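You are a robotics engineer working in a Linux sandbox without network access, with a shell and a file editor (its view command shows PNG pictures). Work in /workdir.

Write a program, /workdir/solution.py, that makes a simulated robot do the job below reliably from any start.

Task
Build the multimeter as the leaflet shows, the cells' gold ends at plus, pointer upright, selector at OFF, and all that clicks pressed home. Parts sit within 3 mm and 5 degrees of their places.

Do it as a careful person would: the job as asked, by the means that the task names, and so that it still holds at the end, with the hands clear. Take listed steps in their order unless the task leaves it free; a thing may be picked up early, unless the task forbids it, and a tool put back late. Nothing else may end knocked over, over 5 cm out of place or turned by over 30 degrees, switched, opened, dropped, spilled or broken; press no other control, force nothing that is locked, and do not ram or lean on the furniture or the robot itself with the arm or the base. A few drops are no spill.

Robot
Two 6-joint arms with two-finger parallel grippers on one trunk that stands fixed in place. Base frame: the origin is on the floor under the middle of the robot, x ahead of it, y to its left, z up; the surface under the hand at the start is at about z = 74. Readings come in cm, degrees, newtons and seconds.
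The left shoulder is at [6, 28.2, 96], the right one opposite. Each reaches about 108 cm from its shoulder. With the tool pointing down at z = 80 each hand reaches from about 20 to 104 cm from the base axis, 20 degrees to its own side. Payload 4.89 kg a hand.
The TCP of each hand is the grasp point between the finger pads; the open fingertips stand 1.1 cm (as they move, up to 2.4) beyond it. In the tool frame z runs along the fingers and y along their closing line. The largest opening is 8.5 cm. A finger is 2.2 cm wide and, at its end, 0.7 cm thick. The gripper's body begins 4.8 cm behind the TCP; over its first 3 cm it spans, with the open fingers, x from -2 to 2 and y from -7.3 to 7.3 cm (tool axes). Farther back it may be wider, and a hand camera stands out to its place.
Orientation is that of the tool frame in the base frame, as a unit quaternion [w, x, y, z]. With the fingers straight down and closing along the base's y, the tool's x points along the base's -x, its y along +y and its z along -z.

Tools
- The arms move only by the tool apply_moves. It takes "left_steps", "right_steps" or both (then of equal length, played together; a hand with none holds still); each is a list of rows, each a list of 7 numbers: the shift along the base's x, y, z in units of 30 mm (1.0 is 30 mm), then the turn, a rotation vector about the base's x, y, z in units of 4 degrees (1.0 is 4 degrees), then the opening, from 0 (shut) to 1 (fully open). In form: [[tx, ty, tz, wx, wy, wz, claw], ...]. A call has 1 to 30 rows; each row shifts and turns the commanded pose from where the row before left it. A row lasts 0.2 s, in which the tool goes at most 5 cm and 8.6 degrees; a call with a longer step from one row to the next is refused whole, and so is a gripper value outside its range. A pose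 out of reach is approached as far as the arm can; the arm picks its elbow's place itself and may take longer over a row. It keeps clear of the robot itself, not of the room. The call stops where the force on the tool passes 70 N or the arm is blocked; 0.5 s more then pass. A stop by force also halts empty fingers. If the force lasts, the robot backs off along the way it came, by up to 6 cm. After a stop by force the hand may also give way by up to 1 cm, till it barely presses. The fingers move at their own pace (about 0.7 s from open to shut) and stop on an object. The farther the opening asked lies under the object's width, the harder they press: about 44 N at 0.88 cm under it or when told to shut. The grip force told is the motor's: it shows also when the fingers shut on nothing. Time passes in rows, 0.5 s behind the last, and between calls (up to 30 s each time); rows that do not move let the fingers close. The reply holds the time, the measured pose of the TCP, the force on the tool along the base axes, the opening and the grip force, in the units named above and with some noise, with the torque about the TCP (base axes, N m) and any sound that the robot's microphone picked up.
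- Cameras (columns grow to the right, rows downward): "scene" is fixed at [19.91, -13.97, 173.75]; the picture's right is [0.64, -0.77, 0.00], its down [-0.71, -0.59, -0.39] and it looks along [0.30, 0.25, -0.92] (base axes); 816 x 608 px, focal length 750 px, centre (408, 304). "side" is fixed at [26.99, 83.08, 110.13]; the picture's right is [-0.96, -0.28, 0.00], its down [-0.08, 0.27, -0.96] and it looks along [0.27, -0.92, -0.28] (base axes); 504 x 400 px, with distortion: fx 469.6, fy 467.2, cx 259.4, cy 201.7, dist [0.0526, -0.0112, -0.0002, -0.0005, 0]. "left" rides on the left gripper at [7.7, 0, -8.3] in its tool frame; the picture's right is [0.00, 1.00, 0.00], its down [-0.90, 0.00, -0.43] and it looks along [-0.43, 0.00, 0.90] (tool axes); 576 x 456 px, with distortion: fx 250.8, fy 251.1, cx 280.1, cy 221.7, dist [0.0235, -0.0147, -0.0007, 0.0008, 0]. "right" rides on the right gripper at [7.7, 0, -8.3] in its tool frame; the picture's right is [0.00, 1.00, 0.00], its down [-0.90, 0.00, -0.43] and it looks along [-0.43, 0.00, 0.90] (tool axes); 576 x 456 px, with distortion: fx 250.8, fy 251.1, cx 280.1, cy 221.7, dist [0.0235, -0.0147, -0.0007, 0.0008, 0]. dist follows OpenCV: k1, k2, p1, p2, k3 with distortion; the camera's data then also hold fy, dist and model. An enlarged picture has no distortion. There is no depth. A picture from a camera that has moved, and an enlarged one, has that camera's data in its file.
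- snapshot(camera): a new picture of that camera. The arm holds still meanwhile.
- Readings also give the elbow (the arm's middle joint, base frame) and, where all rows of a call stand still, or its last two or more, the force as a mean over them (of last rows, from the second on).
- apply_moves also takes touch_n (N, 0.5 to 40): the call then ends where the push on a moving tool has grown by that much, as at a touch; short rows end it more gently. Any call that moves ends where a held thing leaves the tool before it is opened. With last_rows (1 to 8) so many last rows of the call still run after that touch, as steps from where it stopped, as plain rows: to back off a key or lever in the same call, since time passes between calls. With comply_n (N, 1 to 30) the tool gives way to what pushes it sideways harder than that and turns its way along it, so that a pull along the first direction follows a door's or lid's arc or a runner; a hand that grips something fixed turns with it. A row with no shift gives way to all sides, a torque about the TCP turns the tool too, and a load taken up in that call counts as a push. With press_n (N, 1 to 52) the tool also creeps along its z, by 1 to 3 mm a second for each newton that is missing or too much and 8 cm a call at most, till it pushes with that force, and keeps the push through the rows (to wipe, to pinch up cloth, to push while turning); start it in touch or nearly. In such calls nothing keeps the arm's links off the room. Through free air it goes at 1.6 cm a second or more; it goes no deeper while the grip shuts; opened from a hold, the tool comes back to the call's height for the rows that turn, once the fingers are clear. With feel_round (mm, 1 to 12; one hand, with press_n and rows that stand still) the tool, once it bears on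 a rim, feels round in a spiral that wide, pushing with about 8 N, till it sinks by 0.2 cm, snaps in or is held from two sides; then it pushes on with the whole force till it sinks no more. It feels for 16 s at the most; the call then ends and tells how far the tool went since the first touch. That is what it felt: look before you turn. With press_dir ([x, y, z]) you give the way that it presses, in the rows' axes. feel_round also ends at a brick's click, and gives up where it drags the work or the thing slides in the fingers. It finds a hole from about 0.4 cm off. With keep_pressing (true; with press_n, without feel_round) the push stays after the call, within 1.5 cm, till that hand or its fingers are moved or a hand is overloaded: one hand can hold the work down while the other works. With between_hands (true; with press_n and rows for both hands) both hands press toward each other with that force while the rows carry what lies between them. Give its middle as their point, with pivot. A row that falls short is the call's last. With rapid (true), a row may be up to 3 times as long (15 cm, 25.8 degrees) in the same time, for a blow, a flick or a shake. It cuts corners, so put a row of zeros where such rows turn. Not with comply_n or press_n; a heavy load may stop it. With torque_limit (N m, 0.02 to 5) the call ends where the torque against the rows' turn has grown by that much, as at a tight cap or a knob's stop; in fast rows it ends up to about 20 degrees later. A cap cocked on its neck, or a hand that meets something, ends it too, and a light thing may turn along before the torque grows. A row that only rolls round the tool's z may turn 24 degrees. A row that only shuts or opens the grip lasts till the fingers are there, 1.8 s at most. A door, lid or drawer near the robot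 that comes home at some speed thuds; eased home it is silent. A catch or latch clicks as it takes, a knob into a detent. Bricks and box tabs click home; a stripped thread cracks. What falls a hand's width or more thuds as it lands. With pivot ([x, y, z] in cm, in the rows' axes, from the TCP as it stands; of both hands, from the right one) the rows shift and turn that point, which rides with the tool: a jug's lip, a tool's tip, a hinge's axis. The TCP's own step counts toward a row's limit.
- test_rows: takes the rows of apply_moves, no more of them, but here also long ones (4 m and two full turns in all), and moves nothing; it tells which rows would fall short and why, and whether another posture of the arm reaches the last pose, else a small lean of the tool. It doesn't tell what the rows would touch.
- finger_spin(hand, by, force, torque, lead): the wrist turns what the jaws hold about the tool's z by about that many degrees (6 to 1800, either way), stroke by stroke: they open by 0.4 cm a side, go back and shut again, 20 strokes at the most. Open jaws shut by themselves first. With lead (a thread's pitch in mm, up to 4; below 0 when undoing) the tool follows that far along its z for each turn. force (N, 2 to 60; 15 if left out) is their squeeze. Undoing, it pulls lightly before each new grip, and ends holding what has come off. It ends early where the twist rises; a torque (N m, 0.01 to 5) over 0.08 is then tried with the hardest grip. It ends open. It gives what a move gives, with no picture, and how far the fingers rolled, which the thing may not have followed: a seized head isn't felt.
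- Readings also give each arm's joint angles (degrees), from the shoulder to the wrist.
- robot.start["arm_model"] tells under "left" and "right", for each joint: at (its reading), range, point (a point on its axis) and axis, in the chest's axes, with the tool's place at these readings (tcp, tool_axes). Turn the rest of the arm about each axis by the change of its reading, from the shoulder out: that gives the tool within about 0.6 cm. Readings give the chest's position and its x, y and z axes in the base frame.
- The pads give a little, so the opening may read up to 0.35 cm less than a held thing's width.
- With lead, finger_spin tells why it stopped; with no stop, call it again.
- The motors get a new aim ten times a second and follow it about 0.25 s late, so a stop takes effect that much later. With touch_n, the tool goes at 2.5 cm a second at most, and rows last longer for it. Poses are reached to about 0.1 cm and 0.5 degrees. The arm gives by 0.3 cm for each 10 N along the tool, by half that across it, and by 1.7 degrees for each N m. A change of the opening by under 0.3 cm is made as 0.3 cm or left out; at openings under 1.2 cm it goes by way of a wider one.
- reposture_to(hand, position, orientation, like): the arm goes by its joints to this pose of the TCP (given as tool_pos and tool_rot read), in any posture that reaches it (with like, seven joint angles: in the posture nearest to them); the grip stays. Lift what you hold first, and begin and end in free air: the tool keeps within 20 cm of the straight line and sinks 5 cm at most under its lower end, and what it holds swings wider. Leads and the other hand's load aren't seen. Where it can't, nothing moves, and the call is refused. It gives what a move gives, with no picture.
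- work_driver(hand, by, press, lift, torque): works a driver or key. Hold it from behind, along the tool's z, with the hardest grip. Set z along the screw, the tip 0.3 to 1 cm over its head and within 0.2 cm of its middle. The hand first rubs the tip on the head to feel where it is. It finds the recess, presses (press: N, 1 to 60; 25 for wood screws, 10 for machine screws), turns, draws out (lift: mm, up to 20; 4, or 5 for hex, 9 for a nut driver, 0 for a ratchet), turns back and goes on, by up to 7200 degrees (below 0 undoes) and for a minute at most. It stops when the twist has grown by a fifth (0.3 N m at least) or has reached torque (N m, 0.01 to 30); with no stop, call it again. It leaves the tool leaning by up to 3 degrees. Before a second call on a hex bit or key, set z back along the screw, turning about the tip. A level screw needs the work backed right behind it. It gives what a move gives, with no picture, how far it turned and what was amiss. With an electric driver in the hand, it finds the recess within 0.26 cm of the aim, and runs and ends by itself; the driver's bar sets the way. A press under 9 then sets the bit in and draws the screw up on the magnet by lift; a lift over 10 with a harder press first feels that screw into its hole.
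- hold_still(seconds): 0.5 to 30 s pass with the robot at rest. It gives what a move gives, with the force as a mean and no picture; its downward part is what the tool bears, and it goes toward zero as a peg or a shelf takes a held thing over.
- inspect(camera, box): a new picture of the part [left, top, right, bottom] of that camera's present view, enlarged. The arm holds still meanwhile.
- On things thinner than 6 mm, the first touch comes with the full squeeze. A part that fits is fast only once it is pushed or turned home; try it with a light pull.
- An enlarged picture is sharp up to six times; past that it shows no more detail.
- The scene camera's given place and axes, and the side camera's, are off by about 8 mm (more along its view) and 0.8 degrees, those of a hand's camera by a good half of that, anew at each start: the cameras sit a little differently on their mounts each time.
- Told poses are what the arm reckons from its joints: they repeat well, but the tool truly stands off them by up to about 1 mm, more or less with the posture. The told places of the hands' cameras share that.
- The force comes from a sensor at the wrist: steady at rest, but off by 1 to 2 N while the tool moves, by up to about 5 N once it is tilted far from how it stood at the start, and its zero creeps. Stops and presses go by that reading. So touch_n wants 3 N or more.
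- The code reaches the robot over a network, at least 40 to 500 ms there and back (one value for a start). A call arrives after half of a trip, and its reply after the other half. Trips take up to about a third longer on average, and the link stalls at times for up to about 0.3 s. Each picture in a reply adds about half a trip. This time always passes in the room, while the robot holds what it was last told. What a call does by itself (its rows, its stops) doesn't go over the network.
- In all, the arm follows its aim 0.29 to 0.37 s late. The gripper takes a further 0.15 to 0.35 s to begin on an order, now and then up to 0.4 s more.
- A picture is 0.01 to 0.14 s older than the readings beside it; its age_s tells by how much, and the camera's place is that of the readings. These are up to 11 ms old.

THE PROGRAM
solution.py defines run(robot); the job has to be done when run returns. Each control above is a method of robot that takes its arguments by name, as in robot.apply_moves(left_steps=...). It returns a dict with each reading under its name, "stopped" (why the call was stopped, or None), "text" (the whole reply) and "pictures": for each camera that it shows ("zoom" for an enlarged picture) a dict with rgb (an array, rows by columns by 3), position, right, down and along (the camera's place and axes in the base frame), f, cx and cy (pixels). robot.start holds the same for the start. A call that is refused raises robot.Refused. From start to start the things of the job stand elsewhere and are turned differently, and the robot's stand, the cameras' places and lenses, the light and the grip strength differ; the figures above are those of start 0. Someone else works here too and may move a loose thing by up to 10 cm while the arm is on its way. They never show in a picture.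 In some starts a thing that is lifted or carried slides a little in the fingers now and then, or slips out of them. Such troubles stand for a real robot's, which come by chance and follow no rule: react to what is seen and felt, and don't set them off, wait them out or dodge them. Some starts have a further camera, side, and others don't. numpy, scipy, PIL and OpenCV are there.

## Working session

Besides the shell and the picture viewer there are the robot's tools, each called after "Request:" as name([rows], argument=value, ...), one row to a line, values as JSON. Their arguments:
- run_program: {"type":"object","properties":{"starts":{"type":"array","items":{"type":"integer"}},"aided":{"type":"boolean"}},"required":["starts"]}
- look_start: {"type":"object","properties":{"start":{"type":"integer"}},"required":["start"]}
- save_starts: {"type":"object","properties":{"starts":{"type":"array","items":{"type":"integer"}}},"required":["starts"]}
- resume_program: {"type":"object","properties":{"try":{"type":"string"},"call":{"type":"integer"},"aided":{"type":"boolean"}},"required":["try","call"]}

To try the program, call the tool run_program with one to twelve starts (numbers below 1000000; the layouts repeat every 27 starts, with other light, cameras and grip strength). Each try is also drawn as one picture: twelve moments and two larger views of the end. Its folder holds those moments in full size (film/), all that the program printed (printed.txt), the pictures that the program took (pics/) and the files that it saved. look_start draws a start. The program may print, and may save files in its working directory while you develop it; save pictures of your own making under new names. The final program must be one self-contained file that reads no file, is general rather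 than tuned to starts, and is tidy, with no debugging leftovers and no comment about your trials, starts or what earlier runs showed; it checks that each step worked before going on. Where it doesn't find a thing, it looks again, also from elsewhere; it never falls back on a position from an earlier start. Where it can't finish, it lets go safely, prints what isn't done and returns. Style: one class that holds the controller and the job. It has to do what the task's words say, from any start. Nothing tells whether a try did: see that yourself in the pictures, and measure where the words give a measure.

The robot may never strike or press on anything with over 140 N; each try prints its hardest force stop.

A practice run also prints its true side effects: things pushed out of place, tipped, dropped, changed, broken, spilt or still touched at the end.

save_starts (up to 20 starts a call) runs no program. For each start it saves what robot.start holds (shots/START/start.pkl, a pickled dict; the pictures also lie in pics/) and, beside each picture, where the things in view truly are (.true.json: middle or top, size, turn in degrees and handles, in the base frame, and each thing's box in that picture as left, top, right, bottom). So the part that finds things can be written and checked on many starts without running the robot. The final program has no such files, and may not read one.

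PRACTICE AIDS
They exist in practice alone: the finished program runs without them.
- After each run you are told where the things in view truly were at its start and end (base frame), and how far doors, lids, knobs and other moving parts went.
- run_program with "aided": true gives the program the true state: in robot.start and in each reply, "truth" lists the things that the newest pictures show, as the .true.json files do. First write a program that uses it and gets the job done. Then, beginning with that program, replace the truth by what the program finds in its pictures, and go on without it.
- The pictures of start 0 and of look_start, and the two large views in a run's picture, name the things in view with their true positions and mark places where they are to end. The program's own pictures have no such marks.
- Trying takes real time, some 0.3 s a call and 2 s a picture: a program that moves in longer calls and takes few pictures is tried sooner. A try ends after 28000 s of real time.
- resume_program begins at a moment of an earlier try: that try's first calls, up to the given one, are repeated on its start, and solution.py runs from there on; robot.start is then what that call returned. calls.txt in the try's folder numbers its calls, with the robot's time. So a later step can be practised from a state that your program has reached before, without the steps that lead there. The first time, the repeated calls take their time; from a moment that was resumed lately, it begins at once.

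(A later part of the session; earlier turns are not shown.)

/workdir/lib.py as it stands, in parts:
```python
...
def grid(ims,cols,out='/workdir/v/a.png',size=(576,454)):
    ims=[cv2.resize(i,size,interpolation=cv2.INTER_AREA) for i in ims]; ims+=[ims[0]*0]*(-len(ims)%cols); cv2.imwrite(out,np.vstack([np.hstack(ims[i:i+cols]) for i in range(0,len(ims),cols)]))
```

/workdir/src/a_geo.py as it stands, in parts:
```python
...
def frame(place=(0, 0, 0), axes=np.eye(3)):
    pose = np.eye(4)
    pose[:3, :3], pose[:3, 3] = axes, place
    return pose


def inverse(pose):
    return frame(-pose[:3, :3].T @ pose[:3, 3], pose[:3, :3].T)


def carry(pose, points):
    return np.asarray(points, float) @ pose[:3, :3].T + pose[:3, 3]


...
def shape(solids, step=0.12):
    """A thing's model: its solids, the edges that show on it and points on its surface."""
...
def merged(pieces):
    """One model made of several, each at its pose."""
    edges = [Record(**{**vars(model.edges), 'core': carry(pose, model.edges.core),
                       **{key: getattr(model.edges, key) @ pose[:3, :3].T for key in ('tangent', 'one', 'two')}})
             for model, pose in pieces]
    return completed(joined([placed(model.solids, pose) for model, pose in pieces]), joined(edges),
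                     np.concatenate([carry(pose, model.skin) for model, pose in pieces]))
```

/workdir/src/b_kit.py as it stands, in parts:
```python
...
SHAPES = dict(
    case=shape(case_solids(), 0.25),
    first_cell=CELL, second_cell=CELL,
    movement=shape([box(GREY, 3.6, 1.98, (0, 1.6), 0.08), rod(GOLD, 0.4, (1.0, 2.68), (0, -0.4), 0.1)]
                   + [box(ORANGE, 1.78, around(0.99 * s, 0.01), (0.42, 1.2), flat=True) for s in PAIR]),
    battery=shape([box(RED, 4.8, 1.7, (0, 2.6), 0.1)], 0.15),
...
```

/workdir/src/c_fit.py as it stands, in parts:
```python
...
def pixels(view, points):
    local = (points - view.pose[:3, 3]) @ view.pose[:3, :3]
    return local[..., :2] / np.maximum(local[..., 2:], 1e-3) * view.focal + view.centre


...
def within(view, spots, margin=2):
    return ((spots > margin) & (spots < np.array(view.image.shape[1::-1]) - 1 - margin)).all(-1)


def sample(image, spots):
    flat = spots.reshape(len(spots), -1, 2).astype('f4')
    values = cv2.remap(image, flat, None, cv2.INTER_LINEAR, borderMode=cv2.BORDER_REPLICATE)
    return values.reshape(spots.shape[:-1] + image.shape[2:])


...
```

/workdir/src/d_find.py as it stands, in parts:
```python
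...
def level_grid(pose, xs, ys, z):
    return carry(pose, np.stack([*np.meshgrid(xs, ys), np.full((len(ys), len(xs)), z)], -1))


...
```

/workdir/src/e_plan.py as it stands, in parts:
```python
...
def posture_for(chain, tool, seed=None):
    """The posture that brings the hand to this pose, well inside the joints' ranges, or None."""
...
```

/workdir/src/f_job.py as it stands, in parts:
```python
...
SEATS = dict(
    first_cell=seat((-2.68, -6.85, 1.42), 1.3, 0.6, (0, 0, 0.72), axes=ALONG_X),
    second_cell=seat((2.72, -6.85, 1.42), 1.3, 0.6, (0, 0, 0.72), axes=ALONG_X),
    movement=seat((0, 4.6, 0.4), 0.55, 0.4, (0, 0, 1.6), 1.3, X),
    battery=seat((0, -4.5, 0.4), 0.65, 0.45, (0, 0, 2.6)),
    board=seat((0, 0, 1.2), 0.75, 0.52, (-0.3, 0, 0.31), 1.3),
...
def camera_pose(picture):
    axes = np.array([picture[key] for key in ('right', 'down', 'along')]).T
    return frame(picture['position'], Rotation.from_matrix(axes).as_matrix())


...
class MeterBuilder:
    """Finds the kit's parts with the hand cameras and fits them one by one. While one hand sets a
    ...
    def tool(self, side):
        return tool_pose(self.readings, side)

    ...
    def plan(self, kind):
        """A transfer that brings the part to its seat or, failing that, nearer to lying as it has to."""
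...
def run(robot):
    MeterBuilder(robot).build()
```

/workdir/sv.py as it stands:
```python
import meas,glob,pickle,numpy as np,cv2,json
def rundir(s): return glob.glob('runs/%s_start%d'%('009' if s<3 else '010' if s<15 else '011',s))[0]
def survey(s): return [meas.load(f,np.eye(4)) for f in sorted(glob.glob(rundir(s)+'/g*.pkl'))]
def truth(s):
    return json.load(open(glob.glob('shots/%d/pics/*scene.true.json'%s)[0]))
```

View /workdir/runs/019_start4/film.png

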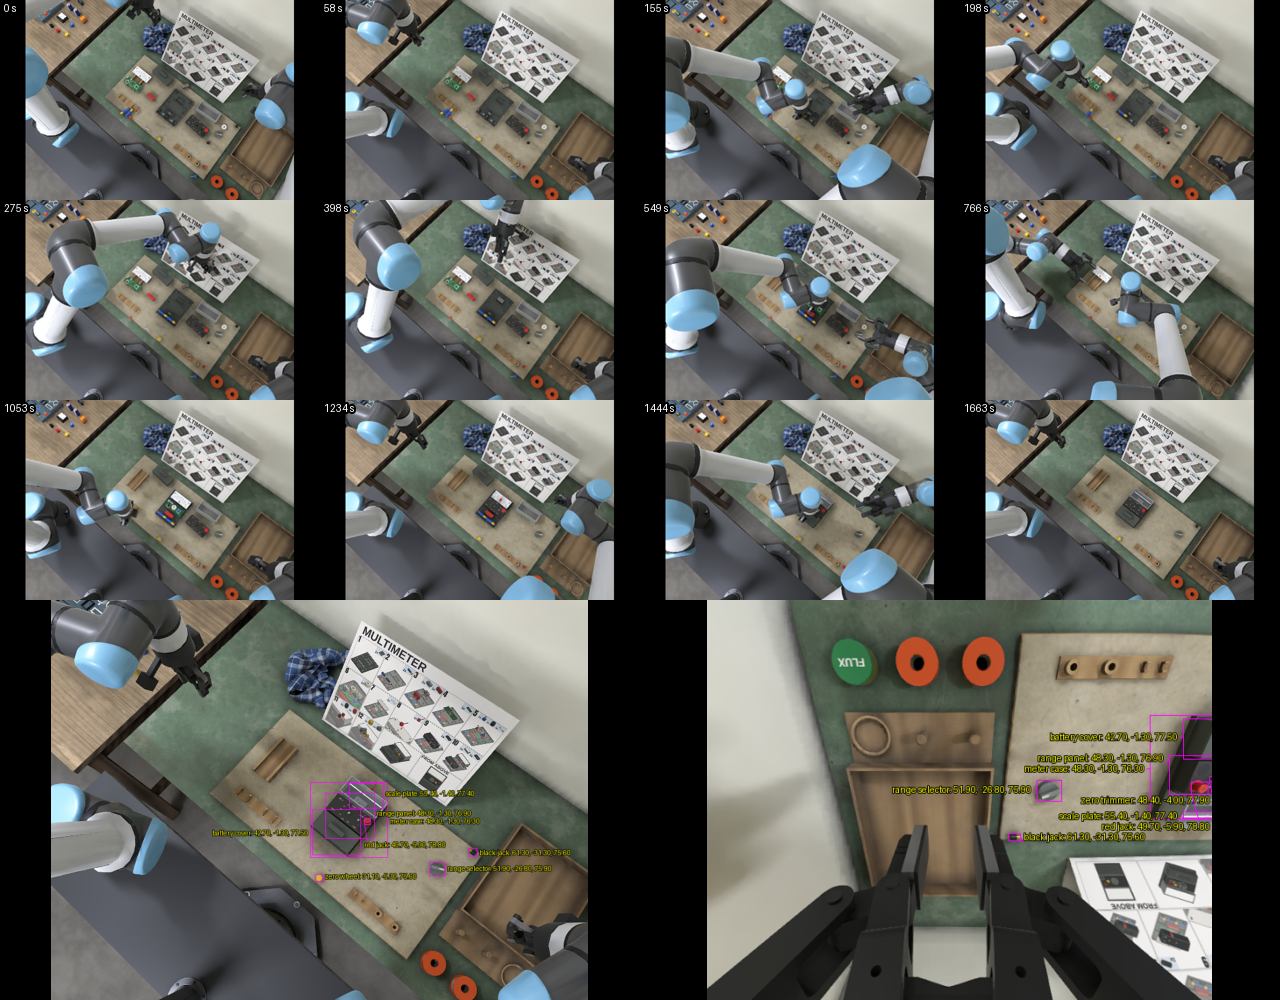

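```bash
cd /workdir; export OMP_NUM_THREADS=1; cat > st.py <<'E'
from lib import *
def load(run,n=None):
    s=int(run.split('start')[1]); fs=sorted(glob.glob('runs/%s/state_*.pkl'%run)); f=[x for x in fs if n is None or int(x[-8:-4])<=n][-1]
    start=pickle.load(open('shots/%d/start.pkl'%(s if s<40 else s%27),'rb'))
    m=MeterBuilder(Record(start=start,Refused=KeyError)); vars(m).update(pickle.load(open(f,'rb')))
    m.models['case']=merged([(SHAPES['case'],np.eye(4))]+[(SHAPES[k],SEATS[k].pose) for k in m.seated]); return m
def unpack(d):
    V=[]
    for v in d['views']:
        v=Record(**v); v.rgb=cv2.imdecode(v.jpg,1)[...,::-1]; v.image=cv2.GaussianBlur(v.rgb.astype('f4'),(0,0),.8); V.append(v)
    return V
E
cat > t14.py <<'E'
from st import *
m=load('019_start4',724); p=m.plan('black_jack'); a=p.take.arm
T=frame((61.43,-31.62,87.47),a.tool[:3,:3]); a=posture_for(m.hands['right'].chain,T,a.angles)
print('bench',m.bench[:3,3],'leaflet',carry(inverse(m.bench),m.leaflet[:3,3])); print(carry(inverse(m.bench),a.points), a.angles); print(carry(inverse(m.bench),carry(T,[0*Z,-24*Z])))
c=m.hands['right'].chain; print(c.points,c.axes,c.tool[:3,3])
ims=[cv2.imread('shots/%d/pics/000_scene.png'%s) for s in range(0,27,2)]
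grid(ims[:12],4,size=(456,340))
E
python3 t14.py
```

```text
bench [49.001 -0.93  74.921] leaflet [ 0.042 17.999 -0.921]
[[ 41.118 -42.956  21.089]
 [ 28.348 -37.736  21.089]
 [ 47.028 -26.664  59.898]
 [ 57.5    -1.078  32.11 ]
 [ 45.74    3.73   32.112]
 [ 41.553  12.334  21.695]] [-22.346  24.042 111.111 111.642  44.492  58.556]
[[30.671 12.477 12.549]
 [49.074 12.231 27.953]]
[[  5.98 -41.98  96.01]
 [  5.59 -28.19  96.01]
 [ 17.43 -40.96 136.93]
 [ 55.03 -39.91 125.9 ]
 [ 54.67 -27.21 125.9 ]
 [ 64.66 -26.94 115.89]] [[ 0.     0.     1.   ]
 [-0.028  1.     0.   ]
 [-0.028  1.     0.   ]
 [ 0.028 -1.     0.   ]
 [-1.    -0.028  0.001]
 [-0.001 -0.001 -1.   ]] [ 64.66 -26.98 101.67]
```

View /workdir/v/a.png

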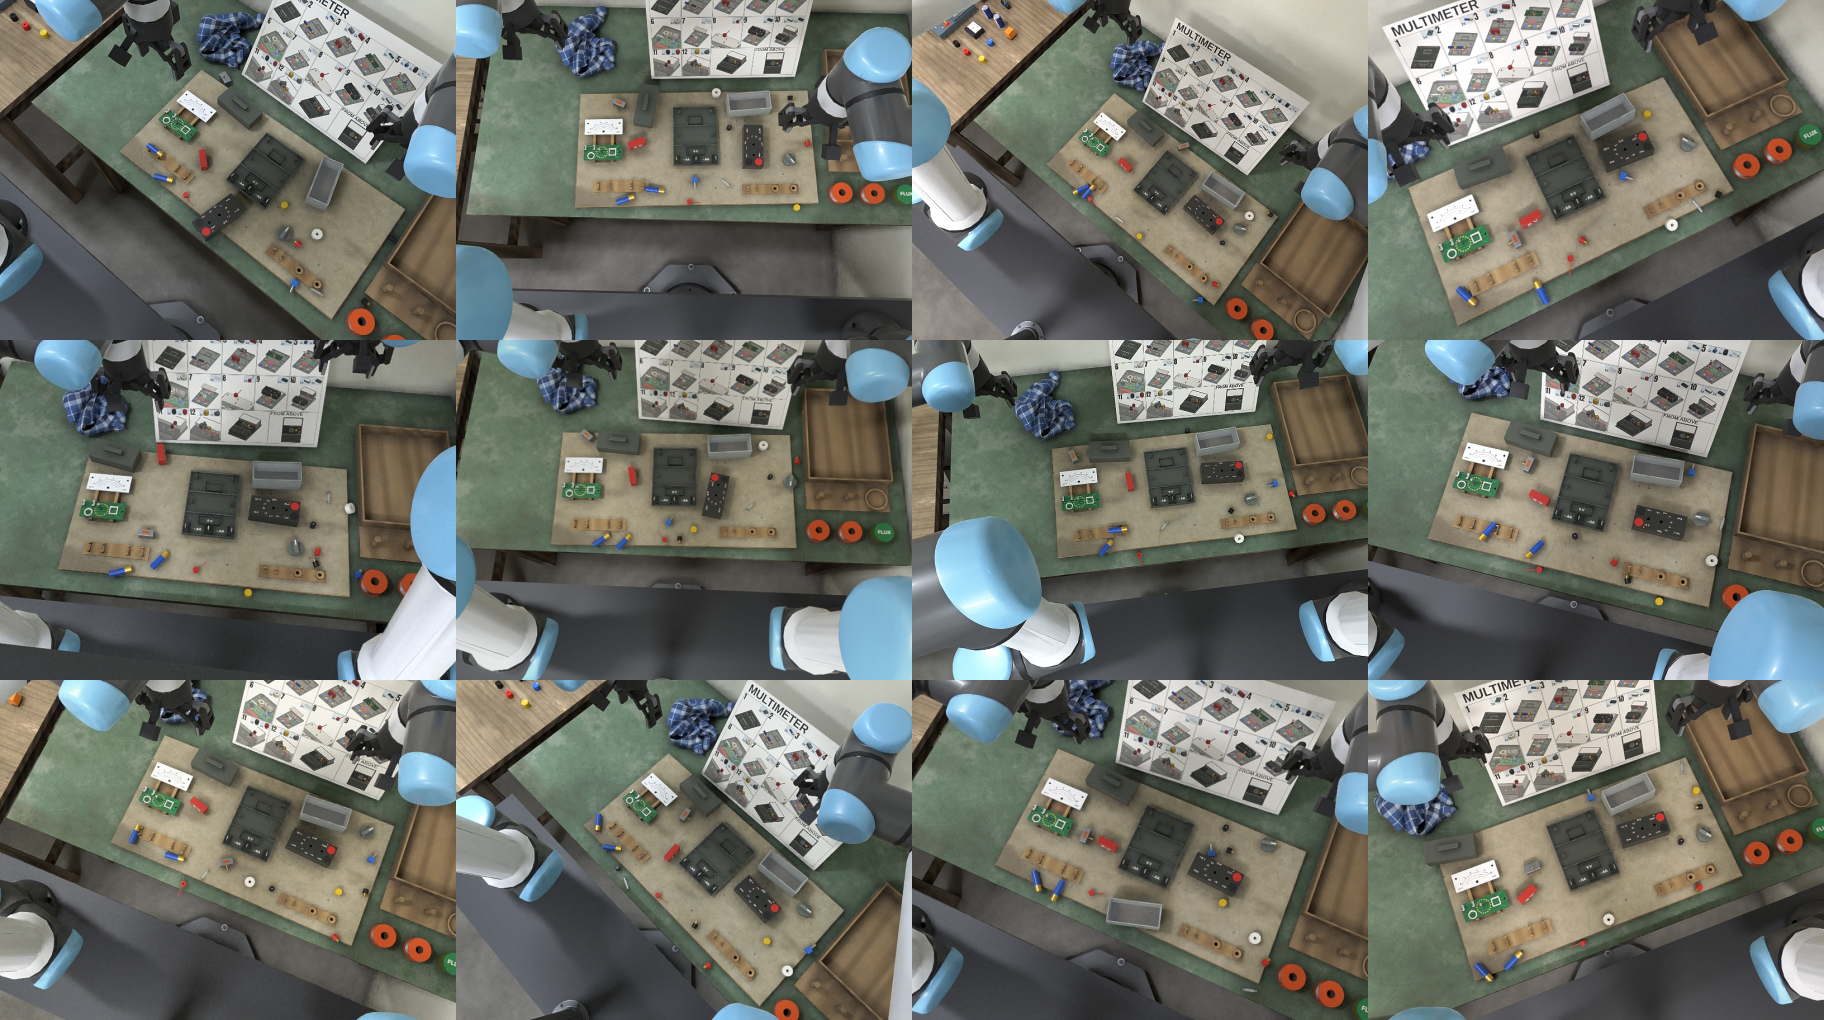

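```bash
cd /workdir; export OMP_NUM_THREADS=1; cat > t15.py <<'E'
from lib import *
ims=[]
for s in (2,6,12,22,8,10,18,26):
    B=pickle.load(open('v/found%d.pkl'%s,'rb'))[0]; p=pickle.load(open('shots/%d/start.pkl'%s,'rb'))['pictures']['scene']
    v=Record(pose=camera_pose(p),focal=p['f'],centre=np.array([p['cx'],p['cy']]),image=p['rgb'].astype('f4'))
    xs,ys=np.arange(-70,80,.18),np.arange(45,-32,-.18); sp=pixels(v,level_grid(B,xs,ys,-.9)); im=(sample(v.image,sp)*within(v,sp)[...,None])[...,::-1].astype('u1').copy()
    for x in (-60,-40,-20,0,20,40,60,70): cv2.line(im,(int((x+70)/.18),0),(int((x+70)/.18),999),(0,255,255),1)
    for y in (-20,0,20,30): cv2.line(im,(0,int((45-y)/.18)),(999,int((45-y)/.18)),(0,255,255),1)
    ims.append(im); print(s,B[:3,3])
grid(ims,2,size=im.shape[1::-1])
E
python3 t15.py
```

```text
2 [58.459  0.573 74.95 ]
6 [49.131 -1.031 74.95 ]
12 [49.071 -1.01  74.95 ]
22 [43.718 -0.998 74.95 ]
8 [44.059  4.026 74.95 ]
10 [47.073 -0.086 74.95 ]
18 [44.002  4.016 74.95 ]
26 [59.086 -1.008 74.95 ]
```

View /workdir/v/a.png

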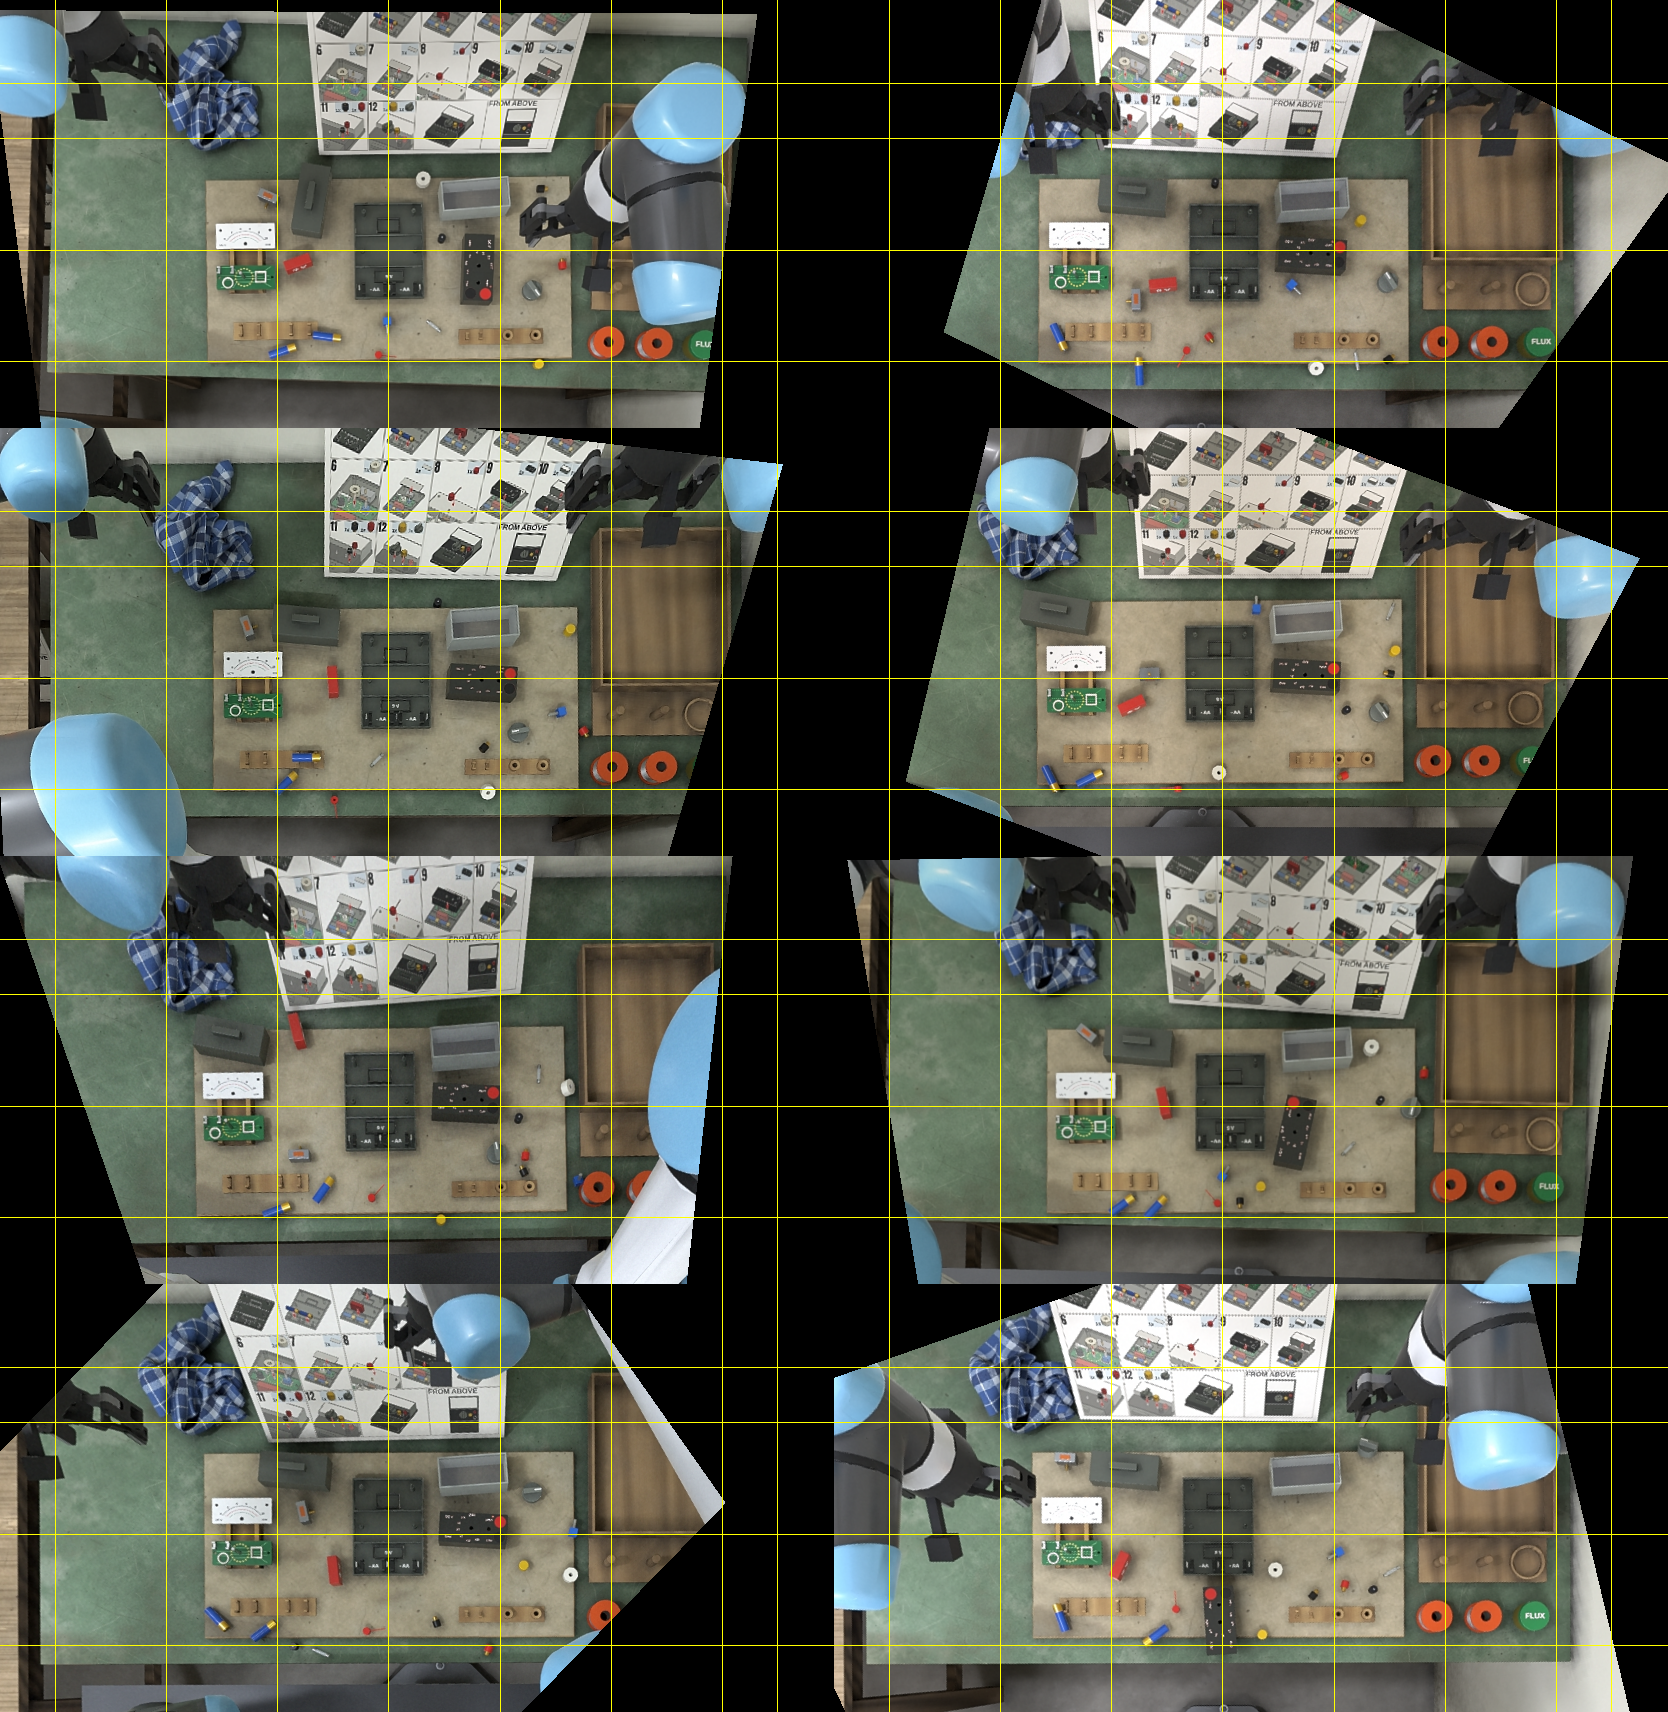

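```bash
cd /workdir; head -24 runs/019_start15/log.txt | cut -c1-175; grep "fit sight\|push" runs/019_start15/log.txt | cut -c1-175 | sed -n '8,30p'; echo ==10; sed -n '/===== rotor/,/#621/p' runs/019_start10/log.txt | grep -v "^#[0-9]*      *[lr{]\|^#[0-9]*     {\|fit pick\|tips [13]" | cut -c1-170
```

```text
#2      l [44.0, 21.9, 117.95] F[0.9, -0.4, 0.1] w2.61/0.0 r [43.96, -22.0, 117.97] F[0.2, 0.1, -0.2] w2.52/0.0 
#5      l [44.0, 21.9, 117.95] F[0.6, -0.2, 0.3] w8.52/0.1 r [43.96, -22.0, 117.97] F[0.1, 0.6, -0.3] w8.52/0.2 
#24     {'touch_n': 5} l [53.17, 6.99, 77.32] F[0.3, 0.3, 0.6] w1.29/0.0 ['stopped in row 16 (left hand): TOUCH']
#25     {'touch_n': 5} l [53.16, 6.99, 77.32] F[0.6, 0.3, 0.8] w1.29/0.0 ['stopped in row 5 (left hand): TOUCH']
#28     {'touch_n': 5} r [53.72, -32.01, 77.88] F[-0.1, 0.3, 1.1] w1.32/0.2 ['stopped in row 10 (right hand): TOUCH']
#29     {'touch_n': 5} r [53.73, -31.98, 77.86] F[0.3, -0.1, 1.6] w1.32/0.0 ['stopped in row 5 (right hand): TOUCH']
#30 ready; bench [52.29 -4.99 75.19] missing []
#30   truth battery err [-0.03 -0.05  0.29] tilt 0 vs 0 in case [ -8.98 -11.95   1.22]
#30   truth rotor err [-0.02 -0.2   0.29] tilt 0 vs 0 in case [  4.57 -14.34   0.51]
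#30   truth first_cell err [-0.01 -0.04  0.31] tilt 90 vs 0 in case [-26.6  -17.39   0.64]
#30   truth second_cell err [ 0.06 -0.09  0.31] tilt 90 vs 0 in case [ -8.1  -17.67   0.62]
#30   truth fuse err [-21.84 -14.66  -0.62] tilt 90 vs 0 in case [28.05 -1.22  0.17]
#30   truth buzzer err [0.37 0.03 1.19] tilt 99 vs 90 in case [ 16.15 -20.38  -0.3 ]
#30   truth trimmer err [-0.15 -0.22  0.29] tilt 90 vs 90 in case [ 5.55 13.15  0.57]
#30   truth selector err [-0.07 -0.21  0.35] tilt 0 vs 0 in case [23.73 -7.23  0.88]
#30   truth wheel err [-0.23 -0.2   0.28] tilt 4 vs 0 in case [26.36  8.92  0.56]
#30   truth red_jack err [-0.05 -0.01  0.28] tilt 90 vs 90 in case [31.95  3.2   0.56]
#30   truth black_jack err [-0.04 -0.13  0.28] tilt 90 vs 90 in case [26.93 12.1   0.55]
#30 ===== first_cell t 68.3 cpu 46
#34   close first_cell moved [-0.05 -0.01 -0.23] tilt 90 merit 0.90 match 0.99 LEANS 
#34   truth first_cell err [-0.06 -0.05  0.08] tilt 90 vs 0 in case [-26.6  -17.39   0.64]
#34   plan S0.8 left lean 10/10 gap 0.22/0.18 w1.45 tip [-0.06  0.   -0.04]
#36   fit pick [[-0.04 -0.01  0.  ] [ 0.  -0.1  0. ] m0.98 n136]
#36   fit pick [[-0.02  0.01 -0.02] [ 0.1 -0.2  0. ] m0.99 n406]
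#86   push second_cell held 10 1.00 -> 0.71 
#89   fit sight [[-0.03 -0.   -0.01] [0.  0.  0.1] m0.62 n544] [[ 0.01 -0.01  0.04] [0.  5.6 0. ] m0.92 n170] off seat [-0.   -0.06  1.54] [-0.   5.6  0.1]
#92   fit sight [[ 0.08 -0.01 -0.01] [ 0.   0.  -0.1] m0.66 n560] [[ 0.02 -0.04  0.01] [-0.  -0.3 -0.2] m0.93 n192] off seat [-0.05  0.    1.63] [-0.  -0.5 -0.5]
#96   push second_cell held 10 1.02 -> 0.28 
#100   fit sight [[ 0.06  0.06 -0.06] [ 0.   0.  -0.2] m0.78 n628] [[0.05 0.06 0.14] [-0.1  9.1 -0. ] m0.97 n251] off seat [-0.    0.    0.47] [ 0.  10.   0.7]
#105   push second_cell tips 14 0.44 -> -0.16 CLICK
#109   fit sight [[ 0.04 -0.03 -0.05] [ 0.   0.  -0.1] m0.76 n686] [[ 0.01 -0.02 -0.33] [-0.1 -7.3 -1.1] m0.84 n250] off seat [-0.03  0.02  0.13] [ 0.   2.7 -0.3]
#139   fit sight [[-0.12  0.1  -0.04] [-0.   0.   0.1] m0.62 n404] [[-0.08  0.03  0.11] [ 0.4  0.  -0.4] m0.91 n220] off seat [ 0.01 -0.08  1.26] [ 0.2  0.1 -0.6]
#142   fit sight [[-0.14  0.   -0.03] [-0.  0.  0.] m0.42 n398] [[ 0.05  0.04 -0.02] [ 0.5 -0.5  0.2] m0.92 n238] off seat [0.18 0.07 0.79] [ 0.6 -0.4  0.1]
#145   fit sight [[-0.06 -0.01 -0.04] [-0.  -0.   0.1] m0.45 n401] [[-0.01 -0.    0.  ] [-0.1  0.1  0.1] m0.92 n238] off seat [0.05 0.02 0.89] [ 0.3 -0.1  0.2]
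#152   fit sight [[-0.07 -0.03 -0.05] [-0.  0.  0.] m0.48 n531] [[-0.   -0.04  0.03] [-0.2  0.4 -0.2] m0.90 n253] off seat [ 0.06 -0.01  0.03] [-0.3  0.   0. ]
#157   push movement tips 14 -0.08 -> -0.12 
#158   push movement tips 26 -0.12 -> -0.24 CLICK
#162   fit sight [[ 0.28 -0.06 -0.01] [-0.  -0.  -0.1] m0.60 n506] [[ 0.13  0.04 -0.2 ] [ 1.7 -0.1  0.1] m0.80 n191] off seat [-0.1   0.09 -0.21] [ 1.4 -0.1  0.3]
#179   fit sight [[ 0.07  0.09 -0.03] [ 0.  -0.  -0.2] m0.71 n785] [[ 0.39 -0.06  0.08] [-1.1 -2.9  0.1] m0.83 n152] off seat [ 0.34 -0.12  1.42] [-1.2 -2.9  0.3]
#182   fit sight [[-0.03 -0.01 -0.04] [-0.   0.   0.2] m0.70 n793] [[ 0.   -0.01  0.04] [-0.1  1.2 -0.1] m0.93 n155] off seat [ 0.01 -0.06  1.02] [-0.3  1.4 -0.5]
#185   fit sight [[-0.03  0.02 -0.04] [0.  0.  0.1] m0.69 n792] [[ 0.06  0.01 -0.01] [ 0.4 -1.1 -0. ] m0.91 n153] off seat [0.09 0.01 0.87] [ 0.3 -1.2 -0. ]
#188   fit sight [[ 0.07 -0.02 -0.05] [-0.   0.  -0.3] m0.70 n802] [[ 0.02 -0.01 -0.04] [-0.1  0.2  0. ] m0.85 n155] off seat [-0.06  0.04  1.  ] [0.1 0.3 0.1]
#194   fit sight [[-0.04 -0.   -0.05] [0.  0.  0.3] m0.71 n976] [[-0.02  0.   -0.05] [-0.3 -0.4  0.2] m0.98 n165] off seat [ 0.07 -0.01 -0.06] [-0.2 -0.9  0. ]
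#198   push battery tips 14 -0.25 -> -0.26 
#199   push battery tips 26 -0.26 -> -0.27 
#200   push battery tips 38 -0.27 -> -0.28 
#201   push battery tips 50 -0.28 -> -0.29 
==10
#351 ===== rotor t 767.6 cpu 109
#356   close rotor moved [ 0.08 -0.09  0.13] tilt 177 merit 0.77 match 0.97 LEANS 
#356   truth rotor err [0.03 0.13 0.19] tilt 177 vs 0 in case [24.81  9.44  0.5 ]
#356   plan R2.1 right lean 32/45 gap 0.24/0.29 w2.46 tip [ 0.4  -0.    0.45]
#371   close rotor moved [-0.06 -0.19 -0.17] tilt 90 merit 0.58 match 0.79  
#371   truth rotor err [0.06 0.14 0.1 ] tilt 90 vs 90 in case [27.33  6.47  1.1 ]
#371   plan R0.6 right lean 30/36 gap 0.22/0.41 w2.46 tip [ 0.23 -0.    0.66]
#386   close rotor moved [ 0.18 -0.03 -0.48] tilt 3 merit 0.79 match 0.97 LEANS 
#386   truth rotor err [0.06 0.13 0.14] tilt 3 vs 180 in case [27.14  6.78  0.5 ]
#386   plan S0.0 right lean 3/0 gap 0.28/0.30 w2.46 tip [ 0.   -0.    0.31]
#397   fit sight [[-0.21  0.02  0.08] [-0.   0.  -0.1] m0.92 n1605] [[-0.15 -0.   -0.03] [ 0.9 -0.8  0. ] m0.83 n152] off seat [0.08 0.   3.53] [ 0.9 -1.1  0. ]
#403   fit sight [[0.03 0.02 0.09] [-0.  0.  0.] m0.91 n2057] [[ 0.03 -0.03  0.01] [ 0.6 -0.2 -0. ] m0.85 n160] off seat [0.01 0.02 0.  ] [0.3 0.1 0. ]
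#409   push rotor tips 26 -0.07 -> -0.10 
#411   push rotor tips 50 -0.11 -> -0.08 
#415   fit sight [[-0.06  0.02  0.1 ] [-0.  0. -0.] m0.89 n2047] [[-0.06 -0.01  0.  ] [-0.6 -0.1  0. ] m0.92 n155] off seat [ 0.02 -0.02 -0.  ] [-0.3  0.1 -0. ]
#415   truth rotor err [-0.15  0.18  0.16] tilt 0 vs 180 in case [-0.1   0.13  1.94]
#415 ===== scale t 904.1 cpu 120
#420   close scale moved [ 0.02 -0.03 -0.07] tilt 0 merit 0.93 match 0.91  
#420   truth scale err [-0.03 -0.04  0.07] tilt 0 vs 0 in case [-25.35   2.68   1.24]
#420   plan S0.1 left lean 0/0 gap 0.61/0.23 w4.40 tip [-0.   -0.   -0.24]
#431   fit sight [[0.23 0.11 0.06] [0. 0. 0.] m0.81 n2215] [[ 0.04 -0.01 -0.01] [0.5 0.1 0.3] m0.98 n424] off seat [-0.22 -0.12  1.53] [0.4 0.3 0.5]
#434   fit sight [[0.   0.   0.05] [ 0.  0. -0.] m0.81 n2191] [[-0.01  0.    0.01] [ 0.3 -0.1 -0.1] m0.98 n422] off seat [-0.01 -0.05  1.24] [ 0.2 -0.3 -0.1]
#440   fit sight [[-0.01  0.01  0.05] [0.  0.1 0. ] m0.81 n2297] [[-0.   -0.   -0.07] [ 4.4  0.3 -0. ] m0.99 n426] off seat [-0.02  0.04 -0.03] [ 4.3  0.3 -0. ]
#446   push scale tips 26 -0.08 -> -0.09 
#448   push scale tips 50 -0.10 -> -0.13 
#452   fit sight [[0.1  0.47 0.01] [-0.   0.   0.3] m0.37 n2289] [[-0.06 -0.86 -0.28] [ 0.3 -0.9 -0.4] m0.46 n327] off seat [-0.15 -1.29 -0.27] [ 4.6 -0.5 -0.6]
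#452   truth scale err [ 0.36  0.08 -0.17] tilt 5 vs 4 in case [-0.1   3.94  2.23]
#452 ===== pointer t 979.1 cpu 129
#457   close pointer moved [ 0.07 -0.02  0.01] tilt 0 merit 0.98 match 0.98  
#457   plan S0.3 left lean 0/0 gap 0.32/0.32 w1.30 tip [-0.05 -0.09  0.31]
#468   fit sight [[-0.1  -0.13 -0.  ] [-0.  -0.  -0.4] m0.34 n961] [[ 0.06  0.1  -0.08] [ 0.4 -0.3 -0.1] m0.91 n122] off seat [0.1  0.23 1.19] [ 0.3 -0.7  0.1]
#471   fit sight [[-0.04  0.01 -0.01] [ 0.  -0.  -0.2] m0.34 n976] [[-0.05 -0.11  0.1 ] [-0.8  0.3  0.1] m0.93 n118] off seat [-0.03 -0.16  1.11] [-0.5  0.6  0.4]
#474   fit sight [[ 0.02 -0.   -0.  ] [ 0.  -0.   0.1] m0.34 n928] [[0.01 0.01 0.03] [ 0.6 -0.3 -0. ] m0.93 n120] off seat [-0.02  0.06  0.91] [ 0.1 -0.2  0.3]
#480   fit sight [[-0.03 -0.05  0.01] [-0.   0.   0.1] m0.31 n1079] [[-0.01  0.   -0.04] [ 3.9 -0.7  0.8] m0.96 n188] off seat [-0.02  0.19 -0.01] [ 4.1 -1.   0.5]
#486   push pointer tips 26 -0.14 -> -0.14 
#488   push pointer tips 50 -0.16 -> -0.17 
#492   fit sight [[ 0.16 -0.26  0.  ] [ 0.   0.  -0.2] m0.35 n1192] [[ 0.02  0.06 -0.12] [ 1.5 -0.7  0.2] m0.43 n182] off seat [-0.17  0.51 -0.13] [ 5.6 -1.7  0.9]
#492 ===== panel t 1056.0 cpu 136
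#498   close panel moved [ 0.1  -0.06  0.08] tilt 0 merit 0.94 match 0.97 LEANS 
#498   truth panel err [-0.03  0.15  0.23] tilt 0 vs 0 in case [11.14 -6.06  1.54]
#498   plan S0.2 right lean 0/0 gap 2.43/0.22 w5.20 tip [ 1.8  -0.    2.68]
#509   fit sight [[-0.07 -0.12  0.03] [-0.  -0.   0.1] m0.30 n1964] [[ 0.05 -0.11 -0.05] [-0.5 -0.2  0.2] m0.94 n502] off seat [0.11 0.03 4.66] [-0.4 -0.3 -0. ]
#509   TROUBLE panel the case is not where it was ['insert', 'align', 'sight']
#517 ===== panel t 1120.7 cpu 139
#530   STOCK [] moved {}
#535   close panel moved [ 0.08 -0.02 -0.  ] tilt 0 merit 0.86 match 0.79  
#535   truth panel err [-0.05  0.14  0.07] tilt 0 vs 0 in case [11.35 -4.86  1.41]
#535   plan S0.3 right lean 0/1 gap 2.32/0.20 w5.20 tip [ 1.8  -0.    2.68]
#546   fit sight [[ 0.08 -0.05  0.08] [-0.  0.  0.] m0.69 n1933] [[ 0.07 -0.09 -0.07] [-0.2 -0.6 -0.2] m0.95 n503] off seat [-0.05 -0.05  4.77] [-0.6  0.1 -0.3]
#550   push panel held 10 0.15 -> 0.11 
#554   fit sight [[ 0.04 -0.    0.1 ] [-0. -0. -0.] m0.70 n1812] [[-0.   -0.03  0.05] [-0.1  0.3 -0.1] m0.96 n399] off seat [-0.05  0.04  0.14] [ 0.1  0.1 -0.2]
#560   push panel tips 26 0.04 -> -0.11 CLICK
#564   fit sight [[-0.02  0.03  0.05] [-0.  0. -0.] m0.65 n1665] [[ 0.04 -0.01 -0.19] [-0.2 -0.1  0.4] m0.89 n368] off seat [ 0.02 -0.01 -0.  ] [-0.1  0.   0.1]
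#564   truth panel err [-0.1   0.06  0.11] tilt 0 vs 0 in case [0.08 0.1  1.89]
#564 ===== window t 1216.1 cpu 158
#569   close window moved [ 0.1  -0.05  0.02] tilt 0 merit 0.90 match 0.91  
#569   plan S0.2 right lean 0/0 gap 3.46/0.32 w5.20 tip [-0.    0.    3.44]
#580   fit sight [[-0.13  0.02  0.1 ] [-0.   0.  -0.2] m0.76 n1292] [[-0.02 -0.09 -0.02] [-0.2  0.  -0.3] m0.90 n431] off seat [ 0.08 -0.15  3.85] [-0.3 -0.1 -0.1]
#583   fit sight [[ 0.01 -0.01  0.07] [-0.   0.   0.1] m0.76 n1311] [[ 0.04  0.04 -0.03] [ 0.2  0.1 -0.1] m0.93 n431] off seat [0.02 0.03 3.6 ] [ 0.2 -0.  -0.3]
#587   push window held 10 2.61 -> 2.35 
#590   fit sight [[-0.01 -0.04  0.07] [0. 0. 0.] m0.79 n1304] [[0.03 0.04 0.06] [ 0.6 -0.7  0.1] m0.94 n434] off seat [0.03 0.   3.34] [ 0.4 -0.7 -0. ]
#594   push window held 10 1.28 -> 0.59 
#597   fit sight [[ 0.03 -0.    0.09] [-0.  0. -0.] m0.78 n1297] [[0.05 0.08 0.04] [ 1.5 -0.2 -0. ] m0.94 n430] off seat [0.08 0.24 3.82] [ 1.7 -0.2  0.4]
#600   fit sight [[-0.05 -0.03  0.09] [0. 0. 0.] m0.76 n1313] [[-0.04 -0.02  0.05] [ 0.  -0.1  0.1] m0.92 n414] off seat [-0.07  0.09  3.7 ] [ 0.1  0.1 -0.1]
#603   fit sight [[0.03 0.06 0.1 ] [ 0.  0. -0.] m0.76 n1304] [[ 0.    0.02 -0.02] [ 0.   0.1 -0. ] m0.93 n427] off seat [ 0.07 -0.02  3.53] [ 0.1 -0.3  0.4]
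#606   fit sight [[-0.02 -0.03  0.1 ] [-0.  0.  0.] m0.76 n1318] [[-0.01  0.02  0.01] [ 0.1  0.1 -0. ] m0.92 n426] off seat [ 0.02 -0.02  3.63] [ 0.1  0.2 -0.2]
#610   push window held 10 0.66 -> 0.61 
#613   fit sight [[-0.04 -0.01  0.1 ] [0. 0. 0.] m0.79 n1319] [[ 0.02 -0.01  0.04] [-0.3  0.1  0.1] m0.91 n422] off seat [-0.34 -0.01  3.45] [-0.4  0.2 -0.8]
#616   fit sight [[-0.01 -0.01  0.06] [ 0.   0.  -0.1] m0.77 n1308] [[-0.03  0.02  0.  ] [ 0.1  0.  -0. ] m0.94 n433] off seat [-0.    0.04  3.64] [ 0.2 -0.2 -0.2]
#620   push window held 10 0.68 -> 0.67 
#621   TROUBLE window the part does not go in ['insert']
```

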